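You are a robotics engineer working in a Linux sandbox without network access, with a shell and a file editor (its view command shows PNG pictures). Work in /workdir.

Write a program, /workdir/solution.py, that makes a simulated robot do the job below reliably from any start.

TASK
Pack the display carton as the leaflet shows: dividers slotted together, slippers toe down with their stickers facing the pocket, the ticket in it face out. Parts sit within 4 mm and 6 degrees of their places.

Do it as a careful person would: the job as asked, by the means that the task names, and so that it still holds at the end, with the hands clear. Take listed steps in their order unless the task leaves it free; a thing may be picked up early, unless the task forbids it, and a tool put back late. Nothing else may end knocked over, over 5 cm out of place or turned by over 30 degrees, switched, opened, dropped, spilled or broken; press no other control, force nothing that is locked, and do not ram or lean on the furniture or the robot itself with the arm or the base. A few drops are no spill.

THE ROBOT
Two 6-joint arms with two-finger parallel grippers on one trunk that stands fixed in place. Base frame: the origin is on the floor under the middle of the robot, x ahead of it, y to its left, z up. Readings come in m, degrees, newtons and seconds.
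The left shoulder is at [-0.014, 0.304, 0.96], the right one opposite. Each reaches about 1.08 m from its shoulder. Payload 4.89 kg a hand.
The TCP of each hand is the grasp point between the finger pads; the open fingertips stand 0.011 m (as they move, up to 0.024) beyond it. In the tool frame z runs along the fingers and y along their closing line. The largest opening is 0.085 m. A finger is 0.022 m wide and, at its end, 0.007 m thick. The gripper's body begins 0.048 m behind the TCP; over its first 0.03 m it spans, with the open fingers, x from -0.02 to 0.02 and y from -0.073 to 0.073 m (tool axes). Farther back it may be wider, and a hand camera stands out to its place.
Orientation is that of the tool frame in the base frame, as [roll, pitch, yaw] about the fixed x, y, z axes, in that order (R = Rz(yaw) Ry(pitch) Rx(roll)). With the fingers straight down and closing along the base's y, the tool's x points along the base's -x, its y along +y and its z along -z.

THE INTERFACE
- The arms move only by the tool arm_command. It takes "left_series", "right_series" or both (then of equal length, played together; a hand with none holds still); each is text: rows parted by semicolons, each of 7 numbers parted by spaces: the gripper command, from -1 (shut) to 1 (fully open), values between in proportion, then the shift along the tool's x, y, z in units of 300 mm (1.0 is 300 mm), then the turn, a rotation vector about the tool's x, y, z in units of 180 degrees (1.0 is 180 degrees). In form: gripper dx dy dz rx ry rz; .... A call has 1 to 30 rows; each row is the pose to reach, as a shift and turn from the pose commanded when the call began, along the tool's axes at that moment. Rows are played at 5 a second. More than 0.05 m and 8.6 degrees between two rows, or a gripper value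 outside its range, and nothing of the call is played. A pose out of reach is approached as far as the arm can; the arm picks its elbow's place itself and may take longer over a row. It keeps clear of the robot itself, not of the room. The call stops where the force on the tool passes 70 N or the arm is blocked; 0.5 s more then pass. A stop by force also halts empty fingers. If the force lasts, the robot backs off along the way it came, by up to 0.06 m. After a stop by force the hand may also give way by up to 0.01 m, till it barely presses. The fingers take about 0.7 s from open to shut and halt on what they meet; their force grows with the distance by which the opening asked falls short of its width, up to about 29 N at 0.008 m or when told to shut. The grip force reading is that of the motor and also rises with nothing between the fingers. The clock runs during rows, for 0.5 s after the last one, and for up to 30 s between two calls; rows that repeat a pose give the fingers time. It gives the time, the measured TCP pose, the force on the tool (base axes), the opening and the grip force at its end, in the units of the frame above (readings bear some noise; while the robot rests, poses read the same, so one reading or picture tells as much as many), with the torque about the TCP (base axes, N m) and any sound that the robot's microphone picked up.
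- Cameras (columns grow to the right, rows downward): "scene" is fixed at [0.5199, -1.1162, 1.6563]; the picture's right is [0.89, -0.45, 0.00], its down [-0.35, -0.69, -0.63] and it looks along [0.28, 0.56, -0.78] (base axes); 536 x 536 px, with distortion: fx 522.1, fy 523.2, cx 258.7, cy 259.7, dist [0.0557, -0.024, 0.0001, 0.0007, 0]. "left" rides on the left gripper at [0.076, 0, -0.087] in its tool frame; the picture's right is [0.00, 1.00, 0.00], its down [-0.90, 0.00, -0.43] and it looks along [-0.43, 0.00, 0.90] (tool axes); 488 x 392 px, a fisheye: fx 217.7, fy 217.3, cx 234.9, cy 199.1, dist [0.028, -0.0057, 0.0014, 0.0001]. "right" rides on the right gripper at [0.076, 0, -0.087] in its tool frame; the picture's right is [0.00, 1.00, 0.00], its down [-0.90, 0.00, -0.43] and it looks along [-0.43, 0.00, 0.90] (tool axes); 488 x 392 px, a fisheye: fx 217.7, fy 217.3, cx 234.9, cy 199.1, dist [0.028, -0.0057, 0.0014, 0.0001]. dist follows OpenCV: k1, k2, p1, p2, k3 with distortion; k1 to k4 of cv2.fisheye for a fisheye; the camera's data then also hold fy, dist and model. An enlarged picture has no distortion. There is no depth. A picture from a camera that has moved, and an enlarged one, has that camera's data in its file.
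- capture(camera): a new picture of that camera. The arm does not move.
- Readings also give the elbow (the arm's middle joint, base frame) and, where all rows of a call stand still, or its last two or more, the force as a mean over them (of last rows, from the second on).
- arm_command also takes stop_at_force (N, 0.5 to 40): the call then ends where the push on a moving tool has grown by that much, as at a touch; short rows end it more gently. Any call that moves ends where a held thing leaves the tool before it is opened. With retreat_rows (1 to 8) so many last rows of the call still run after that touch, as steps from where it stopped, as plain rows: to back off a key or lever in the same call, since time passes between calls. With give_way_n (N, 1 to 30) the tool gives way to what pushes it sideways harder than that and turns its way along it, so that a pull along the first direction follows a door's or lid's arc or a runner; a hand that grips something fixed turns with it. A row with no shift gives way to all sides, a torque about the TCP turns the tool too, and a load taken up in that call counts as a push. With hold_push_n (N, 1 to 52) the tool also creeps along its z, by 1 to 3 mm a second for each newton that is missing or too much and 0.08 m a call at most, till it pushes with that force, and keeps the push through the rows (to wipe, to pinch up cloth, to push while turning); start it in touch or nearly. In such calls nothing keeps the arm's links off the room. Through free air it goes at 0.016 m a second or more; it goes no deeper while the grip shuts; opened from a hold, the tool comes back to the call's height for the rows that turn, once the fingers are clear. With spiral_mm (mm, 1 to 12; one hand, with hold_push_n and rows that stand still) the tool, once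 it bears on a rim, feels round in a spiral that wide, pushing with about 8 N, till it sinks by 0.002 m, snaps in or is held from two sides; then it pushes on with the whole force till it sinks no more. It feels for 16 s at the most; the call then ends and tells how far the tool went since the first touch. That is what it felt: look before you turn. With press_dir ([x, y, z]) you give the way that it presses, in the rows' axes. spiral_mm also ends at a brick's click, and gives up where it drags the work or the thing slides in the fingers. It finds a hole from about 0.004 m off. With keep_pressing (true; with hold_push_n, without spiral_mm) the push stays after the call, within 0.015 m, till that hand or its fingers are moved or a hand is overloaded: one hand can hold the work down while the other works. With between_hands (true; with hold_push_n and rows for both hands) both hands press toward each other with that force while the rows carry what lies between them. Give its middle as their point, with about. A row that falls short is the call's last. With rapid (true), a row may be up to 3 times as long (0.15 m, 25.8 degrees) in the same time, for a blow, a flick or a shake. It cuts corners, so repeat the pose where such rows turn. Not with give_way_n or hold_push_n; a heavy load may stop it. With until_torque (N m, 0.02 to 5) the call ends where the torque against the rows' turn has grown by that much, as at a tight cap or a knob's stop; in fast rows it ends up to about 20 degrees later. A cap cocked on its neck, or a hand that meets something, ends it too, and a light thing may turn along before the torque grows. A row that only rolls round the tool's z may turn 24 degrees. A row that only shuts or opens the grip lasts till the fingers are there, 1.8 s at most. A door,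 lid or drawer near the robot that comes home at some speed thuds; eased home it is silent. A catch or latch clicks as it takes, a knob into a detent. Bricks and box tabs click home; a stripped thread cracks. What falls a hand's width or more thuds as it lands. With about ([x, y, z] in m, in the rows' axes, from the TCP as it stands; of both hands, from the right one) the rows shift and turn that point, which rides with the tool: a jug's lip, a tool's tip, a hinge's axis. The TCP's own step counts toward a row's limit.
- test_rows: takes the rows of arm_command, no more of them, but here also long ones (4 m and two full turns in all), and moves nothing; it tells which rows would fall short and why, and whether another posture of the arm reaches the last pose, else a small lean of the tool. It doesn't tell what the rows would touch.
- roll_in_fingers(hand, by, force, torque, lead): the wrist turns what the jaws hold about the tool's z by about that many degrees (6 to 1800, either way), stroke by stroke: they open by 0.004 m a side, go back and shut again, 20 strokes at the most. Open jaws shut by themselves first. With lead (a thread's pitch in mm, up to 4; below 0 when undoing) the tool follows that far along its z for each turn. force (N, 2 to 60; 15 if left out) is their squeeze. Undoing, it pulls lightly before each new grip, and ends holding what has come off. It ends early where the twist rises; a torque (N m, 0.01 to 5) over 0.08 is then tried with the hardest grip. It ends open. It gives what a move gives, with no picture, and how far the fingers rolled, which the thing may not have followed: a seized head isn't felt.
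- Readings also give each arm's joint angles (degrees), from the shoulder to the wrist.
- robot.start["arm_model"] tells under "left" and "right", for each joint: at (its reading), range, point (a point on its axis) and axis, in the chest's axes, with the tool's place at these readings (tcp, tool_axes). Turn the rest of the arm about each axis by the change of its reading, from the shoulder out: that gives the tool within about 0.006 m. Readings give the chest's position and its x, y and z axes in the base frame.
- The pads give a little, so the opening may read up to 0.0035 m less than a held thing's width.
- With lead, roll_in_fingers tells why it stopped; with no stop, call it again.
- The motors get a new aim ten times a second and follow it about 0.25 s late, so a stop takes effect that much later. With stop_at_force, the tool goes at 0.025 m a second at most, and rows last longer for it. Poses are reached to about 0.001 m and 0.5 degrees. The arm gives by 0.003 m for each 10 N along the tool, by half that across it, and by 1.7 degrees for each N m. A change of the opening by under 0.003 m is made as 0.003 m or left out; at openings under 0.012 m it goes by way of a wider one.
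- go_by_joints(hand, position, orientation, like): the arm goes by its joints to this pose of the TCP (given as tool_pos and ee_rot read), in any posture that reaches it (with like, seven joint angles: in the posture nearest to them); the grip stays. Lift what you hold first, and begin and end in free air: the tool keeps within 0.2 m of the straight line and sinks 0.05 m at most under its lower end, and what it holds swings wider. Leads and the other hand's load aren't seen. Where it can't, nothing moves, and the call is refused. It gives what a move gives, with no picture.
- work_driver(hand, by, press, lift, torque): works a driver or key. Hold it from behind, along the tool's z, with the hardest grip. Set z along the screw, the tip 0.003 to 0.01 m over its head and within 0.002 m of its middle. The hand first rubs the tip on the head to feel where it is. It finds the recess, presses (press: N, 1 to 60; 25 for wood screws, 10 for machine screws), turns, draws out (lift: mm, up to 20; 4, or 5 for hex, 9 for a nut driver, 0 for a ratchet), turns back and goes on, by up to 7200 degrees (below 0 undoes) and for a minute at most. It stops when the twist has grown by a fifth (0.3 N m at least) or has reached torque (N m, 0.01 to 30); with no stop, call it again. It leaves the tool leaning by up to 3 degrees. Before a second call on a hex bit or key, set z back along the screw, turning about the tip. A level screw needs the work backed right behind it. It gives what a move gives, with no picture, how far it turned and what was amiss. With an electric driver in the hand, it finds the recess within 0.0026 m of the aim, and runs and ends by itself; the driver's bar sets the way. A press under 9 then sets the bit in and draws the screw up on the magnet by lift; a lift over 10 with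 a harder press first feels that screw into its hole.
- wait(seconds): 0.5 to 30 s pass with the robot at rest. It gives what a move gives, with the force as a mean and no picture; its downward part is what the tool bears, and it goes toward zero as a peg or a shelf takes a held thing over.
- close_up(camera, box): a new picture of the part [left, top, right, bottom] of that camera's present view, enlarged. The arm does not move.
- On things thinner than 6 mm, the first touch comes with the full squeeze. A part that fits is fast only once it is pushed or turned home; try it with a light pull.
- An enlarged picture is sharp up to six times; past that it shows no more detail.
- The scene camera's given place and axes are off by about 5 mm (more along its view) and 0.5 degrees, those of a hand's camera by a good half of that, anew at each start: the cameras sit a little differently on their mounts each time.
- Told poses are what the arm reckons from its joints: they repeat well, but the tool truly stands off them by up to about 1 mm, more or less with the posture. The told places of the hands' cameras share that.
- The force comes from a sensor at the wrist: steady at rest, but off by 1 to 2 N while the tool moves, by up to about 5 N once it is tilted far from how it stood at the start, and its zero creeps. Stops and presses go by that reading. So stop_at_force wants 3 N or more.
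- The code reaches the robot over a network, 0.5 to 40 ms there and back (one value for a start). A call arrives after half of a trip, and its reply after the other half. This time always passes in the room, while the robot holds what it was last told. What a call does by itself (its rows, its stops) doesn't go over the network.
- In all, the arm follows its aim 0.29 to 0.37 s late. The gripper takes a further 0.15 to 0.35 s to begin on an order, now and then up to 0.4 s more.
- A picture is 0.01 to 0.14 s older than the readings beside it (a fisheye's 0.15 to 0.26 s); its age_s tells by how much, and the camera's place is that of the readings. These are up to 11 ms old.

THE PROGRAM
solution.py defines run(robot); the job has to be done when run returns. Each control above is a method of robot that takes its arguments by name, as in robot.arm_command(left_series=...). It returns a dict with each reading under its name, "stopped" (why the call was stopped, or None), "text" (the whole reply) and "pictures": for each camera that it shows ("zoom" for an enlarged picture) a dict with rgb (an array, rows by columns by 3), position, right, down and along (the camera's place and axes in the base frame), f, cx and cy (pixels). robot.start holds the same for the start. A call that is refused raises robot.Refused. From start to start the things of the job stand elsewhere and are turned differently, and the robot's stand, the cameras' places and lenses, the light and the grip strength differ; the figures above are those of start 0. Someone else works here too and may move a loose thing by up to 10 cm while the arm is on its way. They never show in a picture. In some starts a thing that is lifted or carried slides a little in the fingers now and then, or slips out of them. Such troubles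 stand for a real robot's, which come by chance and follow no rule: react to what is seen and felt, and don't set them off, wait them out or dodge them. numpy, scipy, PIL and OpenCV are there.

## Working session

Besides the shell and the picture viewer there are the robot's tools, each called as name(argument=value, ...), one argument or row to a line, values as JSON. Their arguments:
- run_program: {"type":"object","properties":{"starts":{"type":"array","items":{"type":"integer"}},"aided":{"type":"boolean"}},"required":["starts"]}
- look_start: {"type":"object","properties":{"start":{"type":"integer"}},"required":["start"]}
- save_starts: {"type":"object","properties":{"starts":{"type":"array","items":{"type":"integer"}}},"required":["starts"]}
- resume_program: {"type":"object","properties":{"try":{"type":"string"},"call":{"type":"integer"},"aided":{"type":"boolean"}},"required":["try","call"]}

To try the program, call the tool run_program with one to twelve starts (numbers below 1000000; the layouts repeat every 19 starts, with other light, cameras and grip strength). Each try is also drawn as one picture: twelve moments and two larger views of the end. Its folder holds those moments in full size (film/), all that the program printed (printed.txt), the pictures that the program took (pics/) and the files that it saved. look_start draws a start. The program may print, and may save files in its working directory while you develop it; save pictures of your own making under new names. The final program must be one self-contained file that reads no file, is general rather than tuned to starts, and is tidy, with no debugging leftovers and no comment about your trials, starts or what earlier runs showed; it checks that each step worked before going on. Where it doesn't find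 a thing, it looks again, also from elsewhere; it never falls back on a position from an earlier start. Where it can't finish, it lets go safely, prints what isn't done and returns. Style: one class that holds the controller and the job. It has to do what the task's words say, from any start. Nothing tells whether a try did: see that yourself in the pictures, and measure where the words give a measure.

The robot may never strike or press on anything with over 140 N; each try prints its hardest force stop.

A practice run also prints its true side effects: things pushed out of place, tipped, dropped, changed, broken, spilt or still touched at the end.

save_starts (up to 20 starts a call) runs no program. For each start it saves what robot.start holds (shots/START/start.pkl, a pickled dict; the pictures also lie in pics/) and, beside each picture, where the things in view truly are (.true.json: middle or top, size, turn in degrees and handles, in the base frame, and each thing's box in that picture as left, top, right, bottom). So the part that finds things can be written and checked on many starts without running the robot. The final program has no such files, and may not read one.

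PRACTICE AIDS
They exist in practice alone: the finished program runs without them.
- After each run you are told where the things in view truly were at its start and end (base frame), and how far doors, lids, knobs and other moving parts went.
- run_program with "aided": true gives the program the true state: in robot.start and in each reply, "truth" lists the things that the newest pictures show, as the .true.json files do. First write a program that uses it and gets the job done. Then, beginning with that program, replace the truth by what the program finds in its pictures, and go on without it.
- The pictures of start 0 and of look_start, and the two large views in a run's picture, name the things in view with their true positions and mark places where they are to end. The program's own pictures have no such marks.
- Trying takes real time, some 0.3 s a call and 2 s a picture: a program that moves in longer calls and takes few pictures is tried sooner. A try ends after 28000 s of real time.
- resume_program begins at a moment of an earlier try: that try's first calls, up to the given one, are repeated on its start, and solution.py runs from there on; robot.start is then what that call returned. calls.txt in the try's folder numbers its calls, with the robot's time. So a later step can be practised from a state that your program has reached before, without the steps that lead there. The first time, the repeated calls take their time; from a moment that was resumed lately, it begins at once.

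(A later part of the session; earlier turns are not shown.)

```bash
cd /workdir; ls; ls runs | tail -20; wc -l src/*
```

```text
build.sh
dev
pics
runs
shots
solution.py
src
start0
026_start16
026_start17
026_start18
027_start13
027_start18
028_start18
029_start18
030_start14
030_start30
030_start8
031_start5
032_start5
033_start24
033_start30
033_start38
033_start39
033_start40
033_start41
034_start30
035_start30
    7 src/p0_head.py
   89 src/p1_geo.py
  150 src/p2_things.py
  314 src/p3_vision.py
  171 src/p4_arm.py
  781 src/p5_control.py
 1512 total
```

```bash
cd /workdir; cat src/p5_control.py | sed -n 1,420p
```

```text
# ---------------------------------------------------------------- controller and job

ON_BENCH = pose((0, 0, BENCH))
BENCH_BOX = (np.eye(4), (0.55, -1.2, 0), (1.5, 1.5, BENCH))
WORK_AREA = np.array([(0.55, -1.0), (1.2, 0.16)])
WIDE, FOR_HEEL, FOR_CARTON, FOR_CARD, SHUT = 0.085, 0.058, 0.032, 0.022, 0.0
CARD_HELD, HEEL_HELD, SLIPPER_HELD = (0.001, 0.006), (0.018, 0.048), (0.004, 0.066)
LEVEL_SPREAD, FREE_SPREAD = (0.007, 0.007, 0.0005, 0, 0, 4), (0.006, 0.008, 0.006, 8, 12, 6)
SET_LEAN, REST_LEAN, FLOOR_GAP = 5.5, {"left": 1.9, "right": 2.3}, 0.0022
SLANTS = (45, 52, 38, 60, 31, 70)
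EASY_REACH = 0.882
TRIES = 6


class Setback(Exception):
    """A step did not work; the job looks again and retries."""


class Packer:
    def __init__(self, robot):
        self.robot, self.reading = robot, dict(robot.start)
        self.arms = {side: read_arm(robot.start, side) for side in ("left", "right")}
        self.asked = {side: WIDE for side in self.arms}
        self.lenses = robot.start["pictures"]
        self.mounts = {camera: np.eye(4) for camera in self.lenses}
        self.gains = {}
        self.overview = []
        self.scene = self.carton = self.rack = self.leaflet = self.seat = None
        self.loose = {}     # part: pose in the room
        self.packed = {}    # part: pose in the carton
        self.held = {}      # part: pose in the right hand
        self.troubles = {}  # part: its last setback
        self.bad_grasps = []

    # ------------------------------------------------------------ moving

    def tool(self, side="right"):
        return pose(self.reading[side + "_tool_pos"], turn("xyz", self.reading[side + "_ee_rot"]))

    def opening(self, side="right"):
        return self.reading[side + "_opening"]

    def play(self, poses, side="right", **options):
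        """Plays tool poses as rows. Gives the reason for a stop, or None."""
        origin = self.tool(side)
        for first in range(0, len(poses), 30):
            steps = [inverse(origin) @ goal for goal in poses[first:first + 30]]
            rows = [np.r_[2 * self.asked[side] / WIDE - 1, step[:3, 3] / 0.3, to_vector(step[:3, :3]) / np.pi]
                    for step in steps]
            series = "; ".join(" ".join(f"{number:.6f}" for number in row) for row in rows)
            self.reading.update(self.robot.arm_command(**{side + "_series": series}, **options))
            if self.reading["stopped"]:
                return self.reading["stopped"]
            origin = origin @ steps[-1]
        return None

    def line(self, *goals, side="right", pace=0.03, **options):
        """Moves straight from goal to goal. Gives the reason for a stop, or None."""
        poses = [self.tool(side)]
        for goal in goals:
            count = int(np.max(apart(poses[-1], goal) / (pace, 6))) + 1
            poses += [blend(poses[-1], goal, share / count) for share in [*range(1, count), count - 0.25, count]]
        return self.play(poses[1:] + poses[-1:], side, **options)

    def lower(self, *goals):
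        """Feels its way down from goal to goal, going on after a touch or two. Tells whether it arrived."""
        for _ in range(3):
            ahead = [goal for goal in goals[:-1] if goal[2, 3] < self.tool()[2, 3]]
            self.line(*ahead, goals[-1], stop_at_force=4)
            if near(self.tool(), goals[-1], 0.0035, 3):
                return True
        return False

    def grip(self, opening, side="right"):
        self.asked[side] = min(opening, WIDE)
        if self.play([self.tool(side)], side):
            self.play([self.tool(side)] * 4, side)

    def obstacles(self, *without):
        """All that is known to stand in the way, as boxes, less the named things."""
        things = {"bench": [BENCH_BOX], "unseen": [(ON_BENCH, (0.6, WORK_AREA[1, 1] + 0.1, 0), (1.5, 1.5, 0.15))]}
        if self.leaflet is not None:
            things["leaflet"] = [(self.leaflet @ pose(R=turn("x", -LEAFLET_LEAN)), (-LEAFLET_HALF_WIDTH, -0.003, 0),
                                  (LEAFLET_HALF_WIDTH, 0.1, LEAFLET_LENGTH))]
        if self.rack is not None:
            things["rack"] = [(self.rack, RACK * (-1, -1, 0), RACK),
                              (self.rack, (-0.141, -0.057, 0), (0.141, 0.057, RACK_RAILS))]
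        if self.carton is not None:
            things["carton"] = carton_boxes(self.carton)
            things.update({part: body_boxes(part, self.carton @ T) for part, T in self.packed.items()})
        things.update({part: body_boxes(part, T) for part, T in self.loose.items()})
        return [box for name, boxes in things.items() if name not in without for box in boxes]

    def screens(self, *without):
        """The boxes that may hide the named things. What lies deep in the carton counts as hidden."""
        boxes = self.obstacles("bench", "leaflet", *without)
        boxes += [box for part, T in self.held.items() for box in body_boxes(part, self.tool() @ T)]
        if "carton" not in without:
            boxes.append((self.carton, CARTON * (-1, -1, 0), CARTON - (0, 0, 0.007)))
        return boxes

    def room_for(self, tools, opening, boxes, spare=1.0):
        """The least gap that hand and arm keep to the boxes at these poses; -1 if one is out of reach."""
        balls = []
        for tool in tools:
            joints = joints_for(self.arms["right"], tool, spare)
            if joints is None:
                return -1
            balls += [moved_balls(tool, hand_balls(opening)), link_balls(forward(self.arms["right"], joints)[1])]
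        return clearance(np.vstack(balls), boxes)

    def travel(self, goal, side="right"):
        """Goes to a pose by the joints, lifting the arm as little as keeps it clear."""
        arm, boxes = self.arms[side], self.obstacles()
        start, end = joints_for(arm, self.tool(side), -1), joints_for(arm, goal, 0.3)
        if start is None or end is None:
            raise Setback("a pose is out of reach")
        loads = [moved_balls(T, body_balls(part)) for part, T in self.held.items() if side == "right"]
        hand = np.vstack([hand_balls(self.opening(side)), hand_balls(self.asked[side]), *loads])
        shoulder = np.eye(6)[1]
        for first, last in sorted(itertools.product((0, 3, 6, 10, 15, 24), repeat=2), key=sum):
            stops = [start, start - first * shoulder, end - last * shoulder, end]
            rows = [forward(arm, start)] + [row for a, b in itertools.pairwise(stops) if np.any(a != b)
                                            for row in joint_rows(arm, a, b)]
            gaps = clearance(np.array([np.vstack([moved_balls(T, hand), link_balls(p)]) for T, p in rows]), boxes)
            way = np.cumsum([0] + [apart(a, b) @ (1, 0.001) for (a, _), (b, _) in itertools.pairwise(rows)])
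            needed = np.minimum(gaps[0] + 0.15 * way, gaps[-1] + 0.15 * (way[-1] - way)).clip(max=0.028) - 0.006
            if np.all(gaps >= needed):
                break
        else:
            raise Setback("there is no free way")
        stopped = self.play([T for T, _ in rows[1:]] + [goal], side)
        if stopped or not near(self.tool(side), goal, 0.006, 3):
            raise Setback(f"the arm did not arrive ({stopped})")

    # ------------------------------------------------------------ looking

    def arm_boxes(self, tool):
        """What the robot hides from a camera with its right hand at this pose."""
        arm = self.arms["right"]
        joints = joints_for(arm, tool, 0)
        links = [] if joints is None else link_balls(forward(arm, joints)[1])
        return (hand_boxes(tool, self.opening()) + hand_boxes(self.tool("left"), self.opening("left"))
                + [(pose(ball[:3]), -ball[3], ball[3]) for ball in links])

    def picture(self, points, camera="right"):
        """An enlarged picture of the part of a camera's view that holds the points."""
        lens = self.lenses[camera]
        eye = told_pose(lens) if camera == "scene" else self.tool(camera) @ HAND_CAMERA
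        box = box_around(lens, apply(inverse(eye @ self.mounts[camera]), points))
        shot = self.robot.close_up(camera=camera, box=box)["pictures"]["zoom"]
        rgb = shot["rgb"].astype(np.float32) / 255
        if camera not in self.gains:
            self.gains[camera] = white_balance(rgb)
        return {"camera": camera, "rgb": rgb * self.gains[camera], "overexposed": ramp(rgb, 0.94, 0.98),
                "pose": told_pose(shot) @ self.mounts[camera], "f": shot["f"], "maps": {},
                "centre": np.array([shot["cx"], shot["cy"]]), "hands": self.arm_boxes(self.tool())}

    def face(self, points, distance, spin, lean):
        """Takes the hand camera to where it sees the points."""
        target = points.mean(0)
        outward = heading(target - self.arms["right"]["points"][0])
        for more, farther in itertools.product((0, 10, 20, 30, 40), (0, 0.05, 0.1)):
            tool = viewpoint(target, pointing(spin + outward, lean + more, outward), distance + farther)
            if self.room_for([tool], WIDE, self.obstacles()) > 0.025:
                return self.travel(tool)
        raise Setback("there is no place to look from")

    def view(self, points, distance, spin=0, lean=0):
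        self.face(points, distance, spin, lean)
        return self.picture(points)

    def survey(self):
        """Pictures of the whole work area, each time from somewhat different places."""
        shift = 0.04 * np.sin(self.reading["t"]) if self.overview else 0
        self.overview = [self.view(corners((0.58, y - 0.2, BENCH), (1.19, y + 0.2, BENCH)), 0.47, spin, 10)
                         for y, spin in ((-0.72 + shift, 20), (-0.42 + shift, 0), (-0.12 + shift, -20))]

    def best_match(self, name, model, guesses, pictures, least):
        for T, quality, _ in best_first(fit(model, T, pictures, LEVEL_SPREAD, 0.014) for T in guesses):
            if quality > least:
                return raised(T, BENCH - T[2, 3])
        raise Setback(f"the {name} is not found")

    def carton_points(self):
        return apply(self.carton, corners(-CARTON * (1, 1, 0) - (0.015, 0.015, 0), CARTON + 0.015))

    def find_carton(self):
        model = carton_model(rough=True)
        guesses = search(model[0], ON_BENCH, self.overview, *WORK_AREA, range(-178, 0, 8))
        self.carton = self.best_match("carton", model, guesses, self.overview, 0.5)
        front = self.view(self.carton_points(), 0.25, 0, 28)
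        self.carton = self.best_match("carton", model, [self.carton], [front], 0.5)
        lettering = [(side * x, -CARTON[1], z) for side in (-1, 1)
                     for x in np.linspace(0.07, 0.125, 30) for z in np.linspace(0.034, 0.058, 12)]
        if colour_share(front, "orange", apply(self.carton, lettering)) > 0.8:
            self.carton = self.carton @ pose(R=turn("z", 180))
        return front

    def carton_seen(self, pictures):
        """Updates the carton's pose from pictures, and tells whether it is about where it was."""
        dividers = [part for part in DIVIDERS if part in self.packed]
        model = carton_model() + [moved_model(PLACES[part], card_top_model(part[0]))[0] for part in dividers]
        screens = self.screens("carton", *dividers)
        T, quality, _ = fit(model, self.carton, pictures, (0.003, 0.003, 0.0003, 0, 0, 1.5), 0.008, screens)
        if quality > 0.55:
            self.carton = raised(T, (BENCH - T[2, 3]) / 2)
        return quality > 0.55

    def follow_carton(self, pictures):
        if not self.carton_seen(pictures):
            raise Setback("the carton is not where it was")

    def spot_carton(self):
        """Follows the carton by the scene camera alone, also where it has been moved."""
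        picture = self.picture(apply(self.carton, corners((-0.26, -0.18, 0), (0.26, 0.18, 0.1))), "scene")
        model, middle = carton_model(), self.carton[:2, 3]
        guesses = search(model[0], self.carton, [picture], middle - 0.12, middle + 0.12, range(-40, 41, 8))
        fits = (fit(model, T, [picture], LEVEL_SPREAD, 0.014,
                    [box for part in self.packed for box in body_boxes(part, T @ PLACES[part])])
                for T in (self.carton, *guesses))
        T, quality, _ = first_good(fits)
        if quality > 0.5:
            self.carton = T

    def calibrate(self, camera, pictures, spread, reach, play):
        self.carton, quality, correction = fit(carton_model(), self.carton, pictures, spread, reach,
                                               camera=camera, play=play)
        if quality < 0.6:
            raise Setback(f"the {camera} camera's views of the carton do not agree")
        self.mounts[camera] = self.mounts[camera] @ correction
        return correction

    def lost(self, parts=PLACES):
        return [part for part in parts if part not in self.packed and part not in self.loose]

    def find_cards(self):
        """Finds the rack, and reads which card stands in which of its seats."""
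        guesses = search(rack_model()[0], ON_BENCH, self.overview, *WORK_AREA, range(-178, 0, 8))
        guesses = [T for T in guesses if apart(T, self.carton)[0] > 0.12]
        self.rack = self.best_match("rack", rack_model(), guesses, self.overview, 0.5)
        points = apply(self.rack, corners((-0.155, -0.06, 0.04), (0.155, 0.06, 0.09)))
        pictures = [self.view(points, 0.25, -90), self.view(points, 0.24, 0, 18)]
        missing = [part for part in self.lost() if part[0] in CARDS]
        height, spread = CARDS["long"][2], (0.005, 0.002, 0.0005, 0, 0, 1)
        middle = [{"rims": rim(level_rectangle(0.016, 0.0015, height), 0.002), "colour": "light", "tolerance": 0.0002}]
        rows = {y: fit(card_top_model("long"), self.rack @ pose((0, y, RACK[2] + height)), pictures, spread, 0.008)
                for y in RACK_SLOTS}
        unbroken = max(rows, key=lambda y: rows[y][1] + fit(middle, rows[y][0], pictures, (0,) * 6, 0.002)[1])
        for y, (row, _, _) in rows.items():
            for x in (0,) if y == unbroken and DIVIDERS[0] in missing else (RACK_SEAT, -RACK_SEAT):
                face = apply(row, corners((x - 0.04, 0, height - 0.006), (x + 0.04, 0, height)))
                red, _, blue = colours_at(pictures[1:], face).sum(0)
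                kind = "long" if x == 0 else "short" if blue < 0.76 * red else "ticket"
                seat = self.rack @ pose((x, y, RACK[2] + CARDS[kind][2]))
                T, quality, _ = fit(card_top_model(kind), seat, pictures, spread, 0.008)
                part = next((part for part in missing if part[0] == kind), None)
                if part and quality > 0.55:
                    self.loose[part] = T
                    missing.remove(part)

    def see_again(self, part, pictures):
        """Updates the pose of a loose slipper, or forgets it where the pictures no longer show it there."""
        seen, quality, _ = fit(slipper_model(*part), self.loose.pop(part), pictures, LEVEL_SPREAD, 0.012, self.screens())
        if quality > 0.6:
            self.loose[part] = seen
        return part in self.loose

    def find_slippers(self):
        """Finds the slippers that lie on their soles. Where a sticker is hidden, the shape tells the foot."""
        for part in [part for part in SLIPPERS if part in self.loose]:
            self.see_again(part, self.overview)
        screens, matches = self.screens(), []
        for part in self.lost(SLIPPERS):
            model = slipper_model(*part)
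            for guess in search(model[0], raised(ON_BENCH, SLIPPER[2]), self.overview, *WORK_AREA):
                T, quality, _ = fit(model, guess, self.overview, LEVEL_SPREAD, 0.014, screens)
                foot = read_sticker(T, self.overview, screens)
                if quality > 0.68 and foot in (part[0], None):
                    matches.append((quality + (foot is not None), part, T))
        for _, part, T in sorted(matches, key=lambda match: -match[0]):
            if part not in self.loose and all(apart(T, other)[0] > 0.035 for other in self.loose.values()):
                self.loose[part] = T

    def find_fallen(self, part):
        """Looks from all sides for a slipper that may lie any way up, or on something."""
        known = grown(self.obstacles("bench"), 0.004)
        body = coloured_body(self.overview, part[1], (*WORK_AREA[0], BENCH), (*WORK_AREA[1], BENCH + 0.16), 0.01, known)
        if body is not None:
            points = corners(*[(*(body.mean(0)[:2] + side), BENCH + 0.08 + side * 0.7) for side in (-0.12, 0.12)])
            pictures = [self.view(points, 0.27, spin, lean) for spin, lean in ((0, 30), (80, 0), (0, -15), (-80, 0))]
            body = coloured_body(pictures, part[1], points[0], points[-1], 0.004, known)
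        if body is not None:
            model, screens = slipper_model(*part), self.screens()
            fits = [fit(model, T, pictures, FREE_SPREAD, 0.025, screens) for T in poses_along(body)]
            fits = [fit(model, T, pictures, FREE_SPREAD, 0.01, screens) for T, _, _ in best_first(fits)[:4]]
            T, quality, _ = best_first(fits)[0]
            twins = [self.carton @ place for place in self.packed.values()] + list(self.loose.values())
            if quality > 0.6 and not any(near(T, twin, 0.025, 30) for twin in twins):
                self.loose[part] = T

    def set_up(self):
        """Finds all things, and how the cameras sit on their mounts."""
        self.travel(pose((0.45, 0.5, 1.1), DOWN), "left")
        scene = self.scene = self.picture(corners((*WORK_AREA[0], BENCH), (*WORK_AREA[1], BENCH + 0.15)), "scene")
        guesses = search(leaflet_model()[0], ON_BENCH, [scene], *WORK_AREA, range(-122, -57, 4), 0.01)
        self.leaflet = self.best_match("leaflet", leaflet_model(), guesses, [scene], 0.35)
        self.survey()
        pictures = [self.find_carton()] + [self.view(self.carton_points(), 0.3, spin, 15) for spin in (70, -70)]
        correction = self.calibrate("right", pictures, (0.005, 0.005, 0, 0, 0, 2), 0.008, (0.003,) * 3 + (0.3,) * 3)
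        for picture in self.overview:
            picture["pose"] = picture["pose"] @ correction
        self.find_cards()
        pictures = [self.picture(self.carton_points(), "scene")]
        scene["pose"] = scene["pose"] @ self.calibrate("scene", pictures, (0,) * 6, 0.035, (0.006,) * 3 + (0.5,) * 3)
        self.leaflet = self.best_match("leaflet", leaflet_model(), [self.leaflet], [scene, *self.overview], 0.3)
        self.find_slippers()

    # ------------------------------------------------------------ taking

    def lift(self, part):
        """Lifts the held part out of the rack or the carton, or off the bench."""
        T = self.tool() @ self.held[part]
        clear = BENCH + (0.15 if part[0] in CARDS else 0.25 if self.in_carton(T) else 0)
        if self.line(raised(self.tool(), max(clear - T[2, 3], 0.04 * (part in SLIPPERS))), pace=0.02):
            raise Setback("it did not come up")

    def failed_before(self, tool):
        return any(near(tool, bad, 0.005, 5) for bad in self.bad_grasps)

    def close_on(self, part, T, grasp, widths, slack=0.004):
        """Moves in on a part at T, shuts the fingers, and checks that they hold something of its width."""
        self.bad_grasps.append(T @ grasp)
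        if self.line(T @ grasp, stop_at_force=8) and not near(self.tool(), T @ grasp, slack, 3):
            raise Setback("the fingers met something on their way in")
        self.grip(SHUT)
        del self.loose[part]
        if not widths[0] < self.opening() < widths[1]:
            raise Setback("the fingers did not get hold of it")
        self.bad_grasps.pop()
        self.held[part] = squared_up(inverse(self.tool()) @ T)

    def take_card(self, part):
        kind, T = part[0], self.loose[part]
        place = self.carton @ PLACES[part]
        along, over = {"long": (0.02, 0), "short": (0.025, 0), "ticket": (0, 0.009)}[kind]
        grasps = [pose(R=turn("z", spin)) @ pose((-along, 0, CARDS[kind][2] + over), pointing(0, slant))
                  for slant in (0, 10, 20, -10, -20) for spin in (0, 180)]
        boxes = self.obstacles("carton", part, *self.packed)
        grasp = next((G for G in grasps if self.room_for([raised(at @ G, up) for at in (T, place) for up in (0, 0.1)],
                                                         FOR_CARD, boxes) > 0.003), None)
        if grasp is None:
            raise Setback("there is no way to grip it")
        self.asked["right"] = FOR_CARD
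        self.travel(raised(T @ grasp, 0.05))
        self.seat = T
        self.close_on(part, T, grasp, CARD_HELD)

    def put_back(self, part):
        """Returns the held card to where it was taken from, feeling for the slot."""
        tool = self.seat @ inverse(centred(self.held[part]))
        self.travel(raised(tool, 0.1))
        for aside in (0, 0.0015, -0.0015, 0.003, -0.003):
            self.line(raised(tool @ pose((0, aside, 0)), 0.035))
            if self.lower(tool @ pose((0, aside / 2, 0))):
                break
        self.release(FOR_CARD)
        self.line(raised(self.tool(), 0.07))

    def packing_grasp(self, part, T=None, slants=SLANTS):
        """A heel grasp by which a slipper, if need be one lying at T, can be put into its cell; or None."""
        place, boxes = self.carton @ PLACES[part], self.obstacles(part)
        for grasp in map(heel_grasp, slants):
            if T is not None:
                way = [backed(T @ grasp, by) for by in (0, 0.035, 0.07)]
                if self.failed_before(way[0]) or self.room_for(way, FOR_HEEL, boxes) < 0.002:
                    continue
            tool = place @ grasp
            if self.room_for([tool, backed(tool, 0.07), raised(tool, 0.17)], 0.03, boxes) > 0.002:
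                return grasp
        return None

    def approach_slipper(self, part, grasp, opening):
        """Goes before a slipper, and tells whether it is the one meant and still lies as it did."""
        T, self.asked["right"] = self.loose[part], opening
        self.travel(backed(T @ grasp, 0.07))
        pictures = [self.picture(apply(T, corners(-SLIPPER - 0.01, SLIPPER + 0.01)))]
        if not self.see_again(part, pictures):
            raise Setback("it is not where it was")
        named = (read_sticker(self.loose[part], pictures) or part[0], part[1])
        if named != part and named not in self.packed:
            self.loose[named] = self.loose.pop(part)
            raise Setback("this is the other one of the pair")
        return near(self.loose[part], T, 0.006, 3)

    def free_spots(self):
        """Points with bare bench, or only slippers, all round them."""
        ring = np.array([turn("z", a) @ (r, 0, 0) for a in range(0, 360, 12) for r in (0.02, 0.045, 0.065, 0.085)])
        spots = np.array([(x, y, BENCH) for x in np.arange(0.66, 0.93, 0.03) for y in np.arange(-0.84, 0.02, 0.03)])
        points = spots[:, None] + ring
        bare = [in_view(p, project(p, points)) * sample(colour_map(p, colour), project(p, points))
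                for p in self.overview for colour in ("bench", *SLIPPER_COLOURS)]
        return spots[np.mean(np.max(bare, axis=0) > 0.5, axis=1) > 0.92]

    def spot_for(self, part, T, holds, anywhere=False):
        """Where near T to let a slipper go so that its heel can then be gripped, and from which hold; or None."""
        others = self.obstacles(part, "bench")
        slants = [slant for slant in SLANTS if self.packing_grasp(part, None, [slant]) is not None][:1]
        chances = [(let_go_pose(part, inverse(held)), inverse(held)) for held in holds]
        spots = [pose(spot, turn("z", yaw)) for spot in self.free_spots() for yaw in range(-180, 1, 20) if holds]
        for spot in sorted(spots, key=lambda spot: apart(T, spot) @ (1, 0.0005)):
            lying = raised(spot, SLIPPER[2])
            if (clearance(moved_balls(lying, body_balls(part)), others) > 0.02
                    and (anywhere or self.packing_grasp(part, lying, slants) is not None)):
                for choice, (above, grasp) in enumerate(chances):
                    tool = spot @ above @ grasp
                    if self.room_for([tool, backed(tool, 0.07), raised(tool, 0.04)], WIDE, others) > 0.008:
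                        return spot @ above, choice
        return None
```

```bash
cd /workdir; cat src/p5_control.py | sed -n 420,790p
```

```text
        return None

    def lay_down(self, part, T):
        tool = T @ inverse(self.held[part])
        self.travel(raised(tool, 0.04))
        self.line(raised(tool, 0.001), stop_at_force=5)
        self.release(WIDE)
        self.loose[part] = T
        self.line(backed(self.tool(), 0.07))

    def in_carton(self, T):
        return bool(np.all(np.abs(apply(inverse(self.carton), T[:3, 3]))[:2] < CARTON[:2] + 0.02))

    def open_grasps(self, part, margin):
        """The surest of the grasps, with their openings, for which there is room round a loose slipper."""
        T, itself = self.loose[part], body_boxes(part, np.eye(4))
        boxes = [BENCH_BOX, *grown(self.obstacles(part, "bench"), margin)]
        return list(itertools.islice((
            (G, opening) for G, opening in any_grasps(T)
            if not self.failed_before(T @ G) and self.room_for([T @ G], 0.03, boxes) > 0.001
            and self.room_for([T @ G, backed(T @ G, 0.07), raised(T @ G, 0.04)], opening, boxes) > 0.002
            and clearance(moved_balls(G, hand_balls(opening)), itself) > -0.002), 80))

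    def relay_slipper(self, part):
        """Lays a slipper down anew, so that its heel can be gripped."""
        for margin in (0.01, 0, -0.005):
            grasps = self.open_grasps(part, margin)
            plan = self.spot_for(part, self.loose[part], [squared_up(inverse(grasp)) for grasp, _ in grasps])
            if plan:
                break
        else:
            raise Setback("there is no way to grip it")
        target, choice = plan
        grasp, opening = grasps[choice]
        if self.approach_slipper(part, grasp, opening):
            self.close_on(part, self.loose[part], grasp, SLIPPER_HELD)
            self.lift(part)
            self.lay_down(part, target)

    def take_slipper(self, part):
        for _ in range(5):
            grasp = self.packing_grasp(part, self.loose[part])
            if grasp is None:
                self.relay_slipper(part)
            elif self.approach_slipper(part, grasp, FOR_HEEL):
                return self.close_on(part, self.loose[part], grasp, HEEL_HELD)
        raise Setback("its heel cannot be gripped")

    def way_for_carton(self):
        """A grasp on the carton's near wall, and its poses on the way to facing the robot within easy reach."""
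        boxes, back = self.obstacles("bench", "carton"), np.sign(self.carton[0, 1])
        edges = np.vstack([rim(level_rectangle(CARTON[0], -POCKET[0, 1], z), 0.02)[:, 0] for z in (0, CARTON[2])])
        for share, spin, sense in itertools.product((1, 0.5, 0), (0, 180), (1, -1)):
            grasp = pose((0, back * (0.0035 - CARTON[1]), CARTON[2] - 0.008), pointing(spin))
            end = pose((0, -back * share * np.clip(self.carton_distance() + 0.015 - EASY_REACH, 0, 0.035), 0))
            poses = [raised(end, 0.002), end]
            if back < 0:
                poses = [pose((0, 0, 0.12)), *(pose((0, 0.08, 0.12), turn("z", sense * a)) for a in range(0, 181, 45)),
                         *(end @ pose((0, 0, z), turn("z", 180)) for z in (0.1, 0.02, 0))]
            poses = [self.carton @ T for T in poses]
            joints = [joints_for(self.arms["right"], T @ grasp, 0.3) for T in poses]
            if (all(angles is not None for angles in joints) and np.abs(np.diff(joints, axis=0)).max() < 90
                    and min(clearance(np.c_[apply(T, edges), 0 * edges[:, 0]], boxes) for T in poses) > 0.01):
                return grasp, poses
        raise Setback("the carton cannot be brought within reach")

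    def carton_distance(self):
        return np.hypot(*self.carton[:2, 3] - self.arms["right"]["points"][0, :2])

    def arrange_carton(self):
        """Turns the empty carton round if its pocket faces away, and draws it nearer if it stands far off."""
        if self.packed or self.carton[0, 1] > 0 and self.carton_distance() < EASY_REACH:
            return
        grasp, poses = self.way_for_carton()
        self.asked["right"] = FOR_CARTON
        self.travel(raised(self.carton @ grasp, 0.06))
        self.line(self.carton @ grasp, stop_at_force=8)
        self.grip(SHUT)
        if not 0.003 < self.opening() < 0.01:
            raise Setback("the fingers did not get hold of the carton")
        if self.line(*(T @ grasp for T in poses[:-1]), pace=0.015):
            self.line(poses[0] @ grasp, self.carton @ grasp, stop_at_force=10)
            raise Setback("the carton did not come along")
        self.line(poses[-1] @ grasp, stop_at_force=8)
        self.carton = poses[-1]
        self.grip(FOR_CARTON)
        self.line(raised(self.tool(), 0.06))
        self.inspect()

    # ------------------------------------------------------------ putting in

    def release(self, opening):
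        self.grip(opening)
        self.held.clear()

    def round_place(self, part):
        """Points round the opening by which a part goes into its place."""
        x, y, _ = PLACES[part][:3, 3]
        half = CARTON[0] + 0.01 if part[0] == "long" else 0.08
        return apply(self.carton, corners((x - half, -0.07, 0.05), (x + half, 0.07, CARTON[2])))

    def showing_poses(self, part, station):
        """Tool poses at the station in which the scene camera sees the held part, the least turned first."""
        boxes, tool, found = self.obstacles(), station @ inverse(self.held[part]), []
        for angles in itertools.product((0, 18, -18), (0, 18, -18), (0, 30, -30, 60, -60)):
            lifted = tool[:3, 3] + (0, 0, 0.04 * any(angles))
            turned = pose(lifted, turn("xyz", angles) @ tool[:3, :3])
            T = turned @ self.held[part]
            balls = moved_balls(T, body_balls(part))
            if not any(angles) or min(self.room_for([turned], self.opening(), boxes), clearance(balls, boxes)) > 0.015:
                sight = shown({**self.scene, "hands": self.arm_boxes(turned)}, balls[:, :3], boxes).mean() / 0.7
                facing = abs(unit(apply(inverse(T), self.scene["pose"][:3, 3]))[1]) / 0.2 if part[0] in CARDS else 1
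                found.append((min(sight, 1) * min(facing, 1) - 0.004 * np.linalg.norm(angles), turned))
        return [turned for _, turned in sorted(found, key=lambda item: -item[0])]

    def measure_held(self, part):
        """Measures how the part sits in the fingers. Gives the pictures taken, or None where they don't tell."""
        T, half = self.tool() @ self.held[part], CARDS.get(part[0], SLIPPER) + 0.012
        points, opening = apply(T, corners(-half, half)), self.round_place(part)
        pictures = [self.picture(np.vstack([points, opening]), "scene"), self.picture(opening)]
        if part[0] in CARDS:
            model, spread = card_model(part[0]), (0.004, 0.0005, 0.005, 0.5, 3, 0.5)
        else:
            pictures.append(self.picture(points))
            model, spread = slipper_model(*part, self.opening() / 0.05), (0.0015, 0.006, 0.004, 3, 2, 3, 0.03)
        guesses = [self.tool() @ pose(R=turn("y", swing)) @ self.held[part] for swing in sorted(range(-40, 41, 10), key=abs)]
        about = inverse(self.held[part])[:3, 3]
        T, quality, _ = first_good(fit(model, guess, pictures, spread, 0.018, about=about) for guess in guesses)
        if quality < 0.6:
            return None
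        self.held[part] = inverse(self.tool()) @ T
        return pictures[:2]

    def line_up(self, part, station):
        """Next to its place: measures how the held part sits in the fingers. Tells whether the carton is there."""
        for tool in self.showing_poses(part, self.carton @ station)[:3]:
            self.travel(tool)
            pictures = self.measure_held(part)
            if pictures:
                break
        else:
            raise Setback("it does not sit in the fingers as it should")
        if not near(self.tool() @ self.held[part], self.carton @ station, 0.025, 10):
            self.travel(self.carton @ station @ inverse(self.held[part]))
            pictures[1] = self.picture(self.round_place(part))
        return self.carton_seen(pictures)

    def way_in(self, part):
        """A part's poses in the carton's frame: where it is measured, and from there into its place."""
        place = PLACES[part]
        if part[0] in CARDS:
            entry = 0.049 if part[0] == "ticket" else 0.089
            return [raised(place, height) for height in (0.103, entry + 0.012, entry, -0.001)]
        place = raised(leaning(part, SET_LEAN), FLOOR_GAP)
        over = 0.18 if ("right", part[1]) in self.packed else 0.11
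        return [pose((0, y, z)) @ place for y, z in (
            (-0.11 - place[1, 3], over), (-0.004, over), (-0.004, 0.084), (-0.003, 0.045), (0, 0.02), (0, 0))]

    def let_go_in_place(self, part):
        """Lets go of a part and draws back.

        A slipper's toe is off its middle, so by itself it would slump toward its little toe. It has been
        set down leaning the other way, and one finger now pushes it nearly upright."""
        grasp = inverse(centred(self.held[part]))
        self.release({"long": FOR_CARD, "short": FOR_CARD, "ticket": 0.015}.get(part[0], FOR_HEEL))
        self.packed[part] = PLACES[part]
        if part in SLIPPERS:
            upright = self.carton @ leaning(part, REST_LEAN[part[0]])
            push = upright @ pose((LITTLE_TOE[part[0]] * (heel_width(grasp) - self.opening()) / 2, 0, 0)) @ grasp
            self.line(push, pace=0.0008)
            self.line(upright @ grasp)
        self.line(backed(self.tool(), 0.04), raised(backed(self.tool(), 0.06), 0.05))

    def put_in(self, part):
        """Lifts the held part, lowers it into its place and lets go."""
        station, *way = self.way_in(part)
        self.lift(part)
        for _ in range(3):
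            if not self.line_up(part, station):
                self.spot_carton()
                continue
            # A squeezed slipper sits more askew between the pads than it will once they open.
            hold = blend(self.held[part], squared_up(self.held[part]), 0.8 * (part in SLIPPERS))
            tools = [self.carton @ T @ inverse(hold) for T in way]
            if self.room_for(tools, self.opening(), self.obstacles(), 0.3) < -0.002:
                raise Setback("it has shifted too far in the fingers")
            if self.line(*tools[:2]):
                raise Setback("it was lost over the carton")
            if self.lower(*tools[2:]):
                return self.let_go_in_place(part)
            if not self.still_holding() or self.line(tools[0]):
                break
        raise Setback("it did not go all the way in")

    def set_straight(self, part):
        """Grips a slipper that stands askew in its cell, and sets it down anew.

        The fingers come down over its heel and draw it to the middle, so as to pass between its neighbours."""
        T, place, grasp = self.loose[part], self.carton @ PLACES[part], self.packing_grasp(part)
        if grasp is None:
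            raise Setback("its heel cannot be gripped")
        grasp = pose((0, -0.016, 0)) @ grasp
        upright = T @ pose(R=turn("z", angle_about(T[:3, 2], T[:3, 1], place[:3, 1])))
        upright = upright @ pose((-apply(inverse(place), upright[:3, 3])[0], 0, 0))
        aside = upright @ pose((0.7 * apply(inverse(upright) @ T, (0, -0.063, 0))[0], 0, 0))
        self.asked["right"] = heel_width(grasp) + 0.011
        self.travel(raised(aside @ grasp, 0.06))
        if self.line(raised(aside @ grasp, 0.022), pace=0.008) or self.line(raised(upright @ grasp, 0.016), pace=0.0006):
            raise Setback("the fingers met something on their way in")
        self.close_on(part, upright, grasp, HEEL_HELD, slack=0.012)
        self.line(raised(self.tool(), 0.006), self.carton @ self.way_in(part)[-1] @ inverse(self.held[part]), pace=0.005)
        self.let_go_in_place(part)

    def sits_well(self, part, pictures):
        """Measures a part at its place. It then counts as packed, as loose or as lost."""
        place, guesses, about = self.carton @ PLACES[part], [np.eye(4)], (0, 0, 0)
        if part in DIVIDERS:
            model, spread = card_top_model(part[0]), (0.001, 0.001, 0.003, 0, 1, 0.5)
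        elif part in SLIPPERS:
            model, spread, about = slipper_model(*part), (0.001, 0, 0.001, 2, 2, 3), WIDEST
            guesses = [pivot((0, 0.003, -SLIPPER[2]), (1, 0, 0), slump) @ inverse(PLACES[part]) @ leaning(part, lean)
                       for slump in (0, 9, 18) for lean in (1, 9)]
        else:
            model, spread = card_model("ticket", "light"), (0.002, 0.001, 0.003, 2, 1, 1)
        screens = self.screens(part)
        seen, quality, _ = first_good(fit(model, place @ T, pictures, spread, 0.012, screens, about) for T in guesses)
        if part[0] == "ticket" and not shows_print(seen, pictures, screens):
            seen = seen @ pose(R=turn("z", 180))
        self.packed.pop(part, None)
        self.loose.pop(part, None)
        # The front row will push the dividers against the back row, which must not be near to tipping then.
        shaky = (part[0] == "left" and not any(foot == "right" for foot, _ in self.packed)
                 and angle_about(place[:3, 2], place[:3, 1], seen[:3, 1]) > 3.4)
        if quality > 0.5 and near(seen, place, 0.0035, 5.5) and not shaky:
            self.packed[part] = inverse(self.carton) @ seen
        elif quality > 0.5:
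            self.loose[part] = seen
        return part in self.packed

    def askew(self, part):
        return part in self.loose and near(self.loose[part], self.carton @ PLACES[part], 0.025, 28)

    def inspect(self, *sought):
        """Checks that the slippers and the ticket packed so far still sit well, and whether the sought parts do."""
        whole, *halves = (apply(self.carton, corners((left, -0.075, 0.05), (right, 0.07, 0.155)))
                          for left, right in ((-0.15, 0.15), (-0.15, 0), (0, 0.15)))
        self.face(whole, 0.33, 0, 30)
        pictures = [self.picture(whole, "scene"), *map(self.picture, halves)]
        self.follow_carton(pictures)
        for part in PLACES:
            if part in sought or part in self.packed and part not in DIVIDERS:
                self.sits_well(part, pictures)

    def pack_part(self, part):
        if part not in self.loose:
            raise Setback("it is not found")
        if part[0] in CARDS:
            self.take_card(part)
            self.put_in(part)
        elif self.askew(part):
            self.set_straight(part)
        else:
            self.take_slipper(part)
            self.put_in(part)
        half = CARDS.get(part[0], SLIPPER) + 0.01
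        points = np.vstack([self.round_place(part), apply(self.carton @ PLACES[part], corners(-half, half))])
        pictures = [self.picture(points), self.picture(points, "scene")]
        self.follow_carton(pictures)
        if not self.sits_well(part, pictures):
            self.inspect(part)

    # ------------------------------------------------------------ the whole job

    def still_holding(self):
        if self.held:
            self.play([self.tool()] * 6)
            if self.opening() < 0.001:
                self.held.clear()
        return bool(self.held)

    def empty_hand(self):
        """Draws the hand back from the work, and lays down what it still holds."""
        if self.still_holding():
            (part, T), = self.held.items()
            self.lift(part)
            self.spot_carton()
            if part[0] in CARDS:
                self.put_back(part)
            else:
                plan = self.spot_for(part, self.tool() @ T, [T]) or self.spot_for(part, self.tool() @ T, [T], True)
                if not plan:
                    raise Setback("there is no room to lay it down")
                self.lay_down(part, plan[0])
        elif self.room_for([self.tool()], self.opening(), self.obstacles()) < 0.03:
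            self.grip(min(self.opening() + FOR_CARD, max(self.opening(), FOR_HEEL)))
            self.line(backed(self.tool(), 0.04), raised(backed(self.tool(), 0.06), 0.05))

    def recover(self, part):
        """After a setback with a part: frees the hand, and looks for everything anew."""
        sought = [other for other in PLACES if self.askew(other)]
        self.empty_hand()
        self.asked["right"] = WIDE
        self.survey()
        if not self.carton_seen(self.overview):
            self.find_carton()
        self.loose = {other: T for other, T in self.loose.items() if other in SLIPPERS and other not in sought}
        self.inspect(*sought, *self.lost([part]))
        if any(other[0] in CARDS for other in self.lost()):
            self.find_cards()
        self.find_slippers()
        if part in self.lost(SLIPPERS):
            self.find_fallen(part)

    def pack(self):
        """Packs the parts in the leaflet's order. Nothing else goes in while a divider is missing."""
        tries, unsure = dict.fromkeys(PLACES, 0), None
        while True:
            missing = [part for part in PLACES if part not in self.packed
                       and (tries[part] < TRIES or part in DIVIDERS)]
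            step = [part for part in missing if part[0] == missing[0][0]]
            part = min(step, key=lambda part: tries[part] // 2, default=None)
            if part is None or tries[part] == TRIES:
                return
            tries[part] += 1
            try:
                if unsure or part not in self.loose:
                    self.recover(unsure or part)
                unsure = None
                self.arrange_carton()
                if part not in self.packed:
                    self.pack_part(part)
                if step == [part] and part not in DIVIDERS:
                    self.inspect()
            except (Setback, self.robot.Refused) as setback:
                self.troubles[part], unsure = f" ({setback})", unsure or part

    def hands_clear(self):
        self.empty_hand()
        self.asked["right"] = WIDE
        self.travel(pose((0.5, -0.45, 1.1), DOWN))

    def insist(self, step):
        """Tries a step up to three times, and tells whether it worked."""
        for _ in range(3):
            try:
                step()
                return True
            except (Setback, self.robot.Refused) as setback:
                print(setback)
        return False

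    def work(self):
        if self.insist(self.set_up):
            self.pack()
        if not self.insist(self.hands_clear):
            print("The right hand could not be drawn back.")
        missing = [" ".join(part) + self.troubles.get(part, "") for part in PLACES if part not in self.packed]
        print("Not packed: " + ", ".join(missing) if missing else "The carton is packed.")


def run(robot):
    Packer(robot).work()
```

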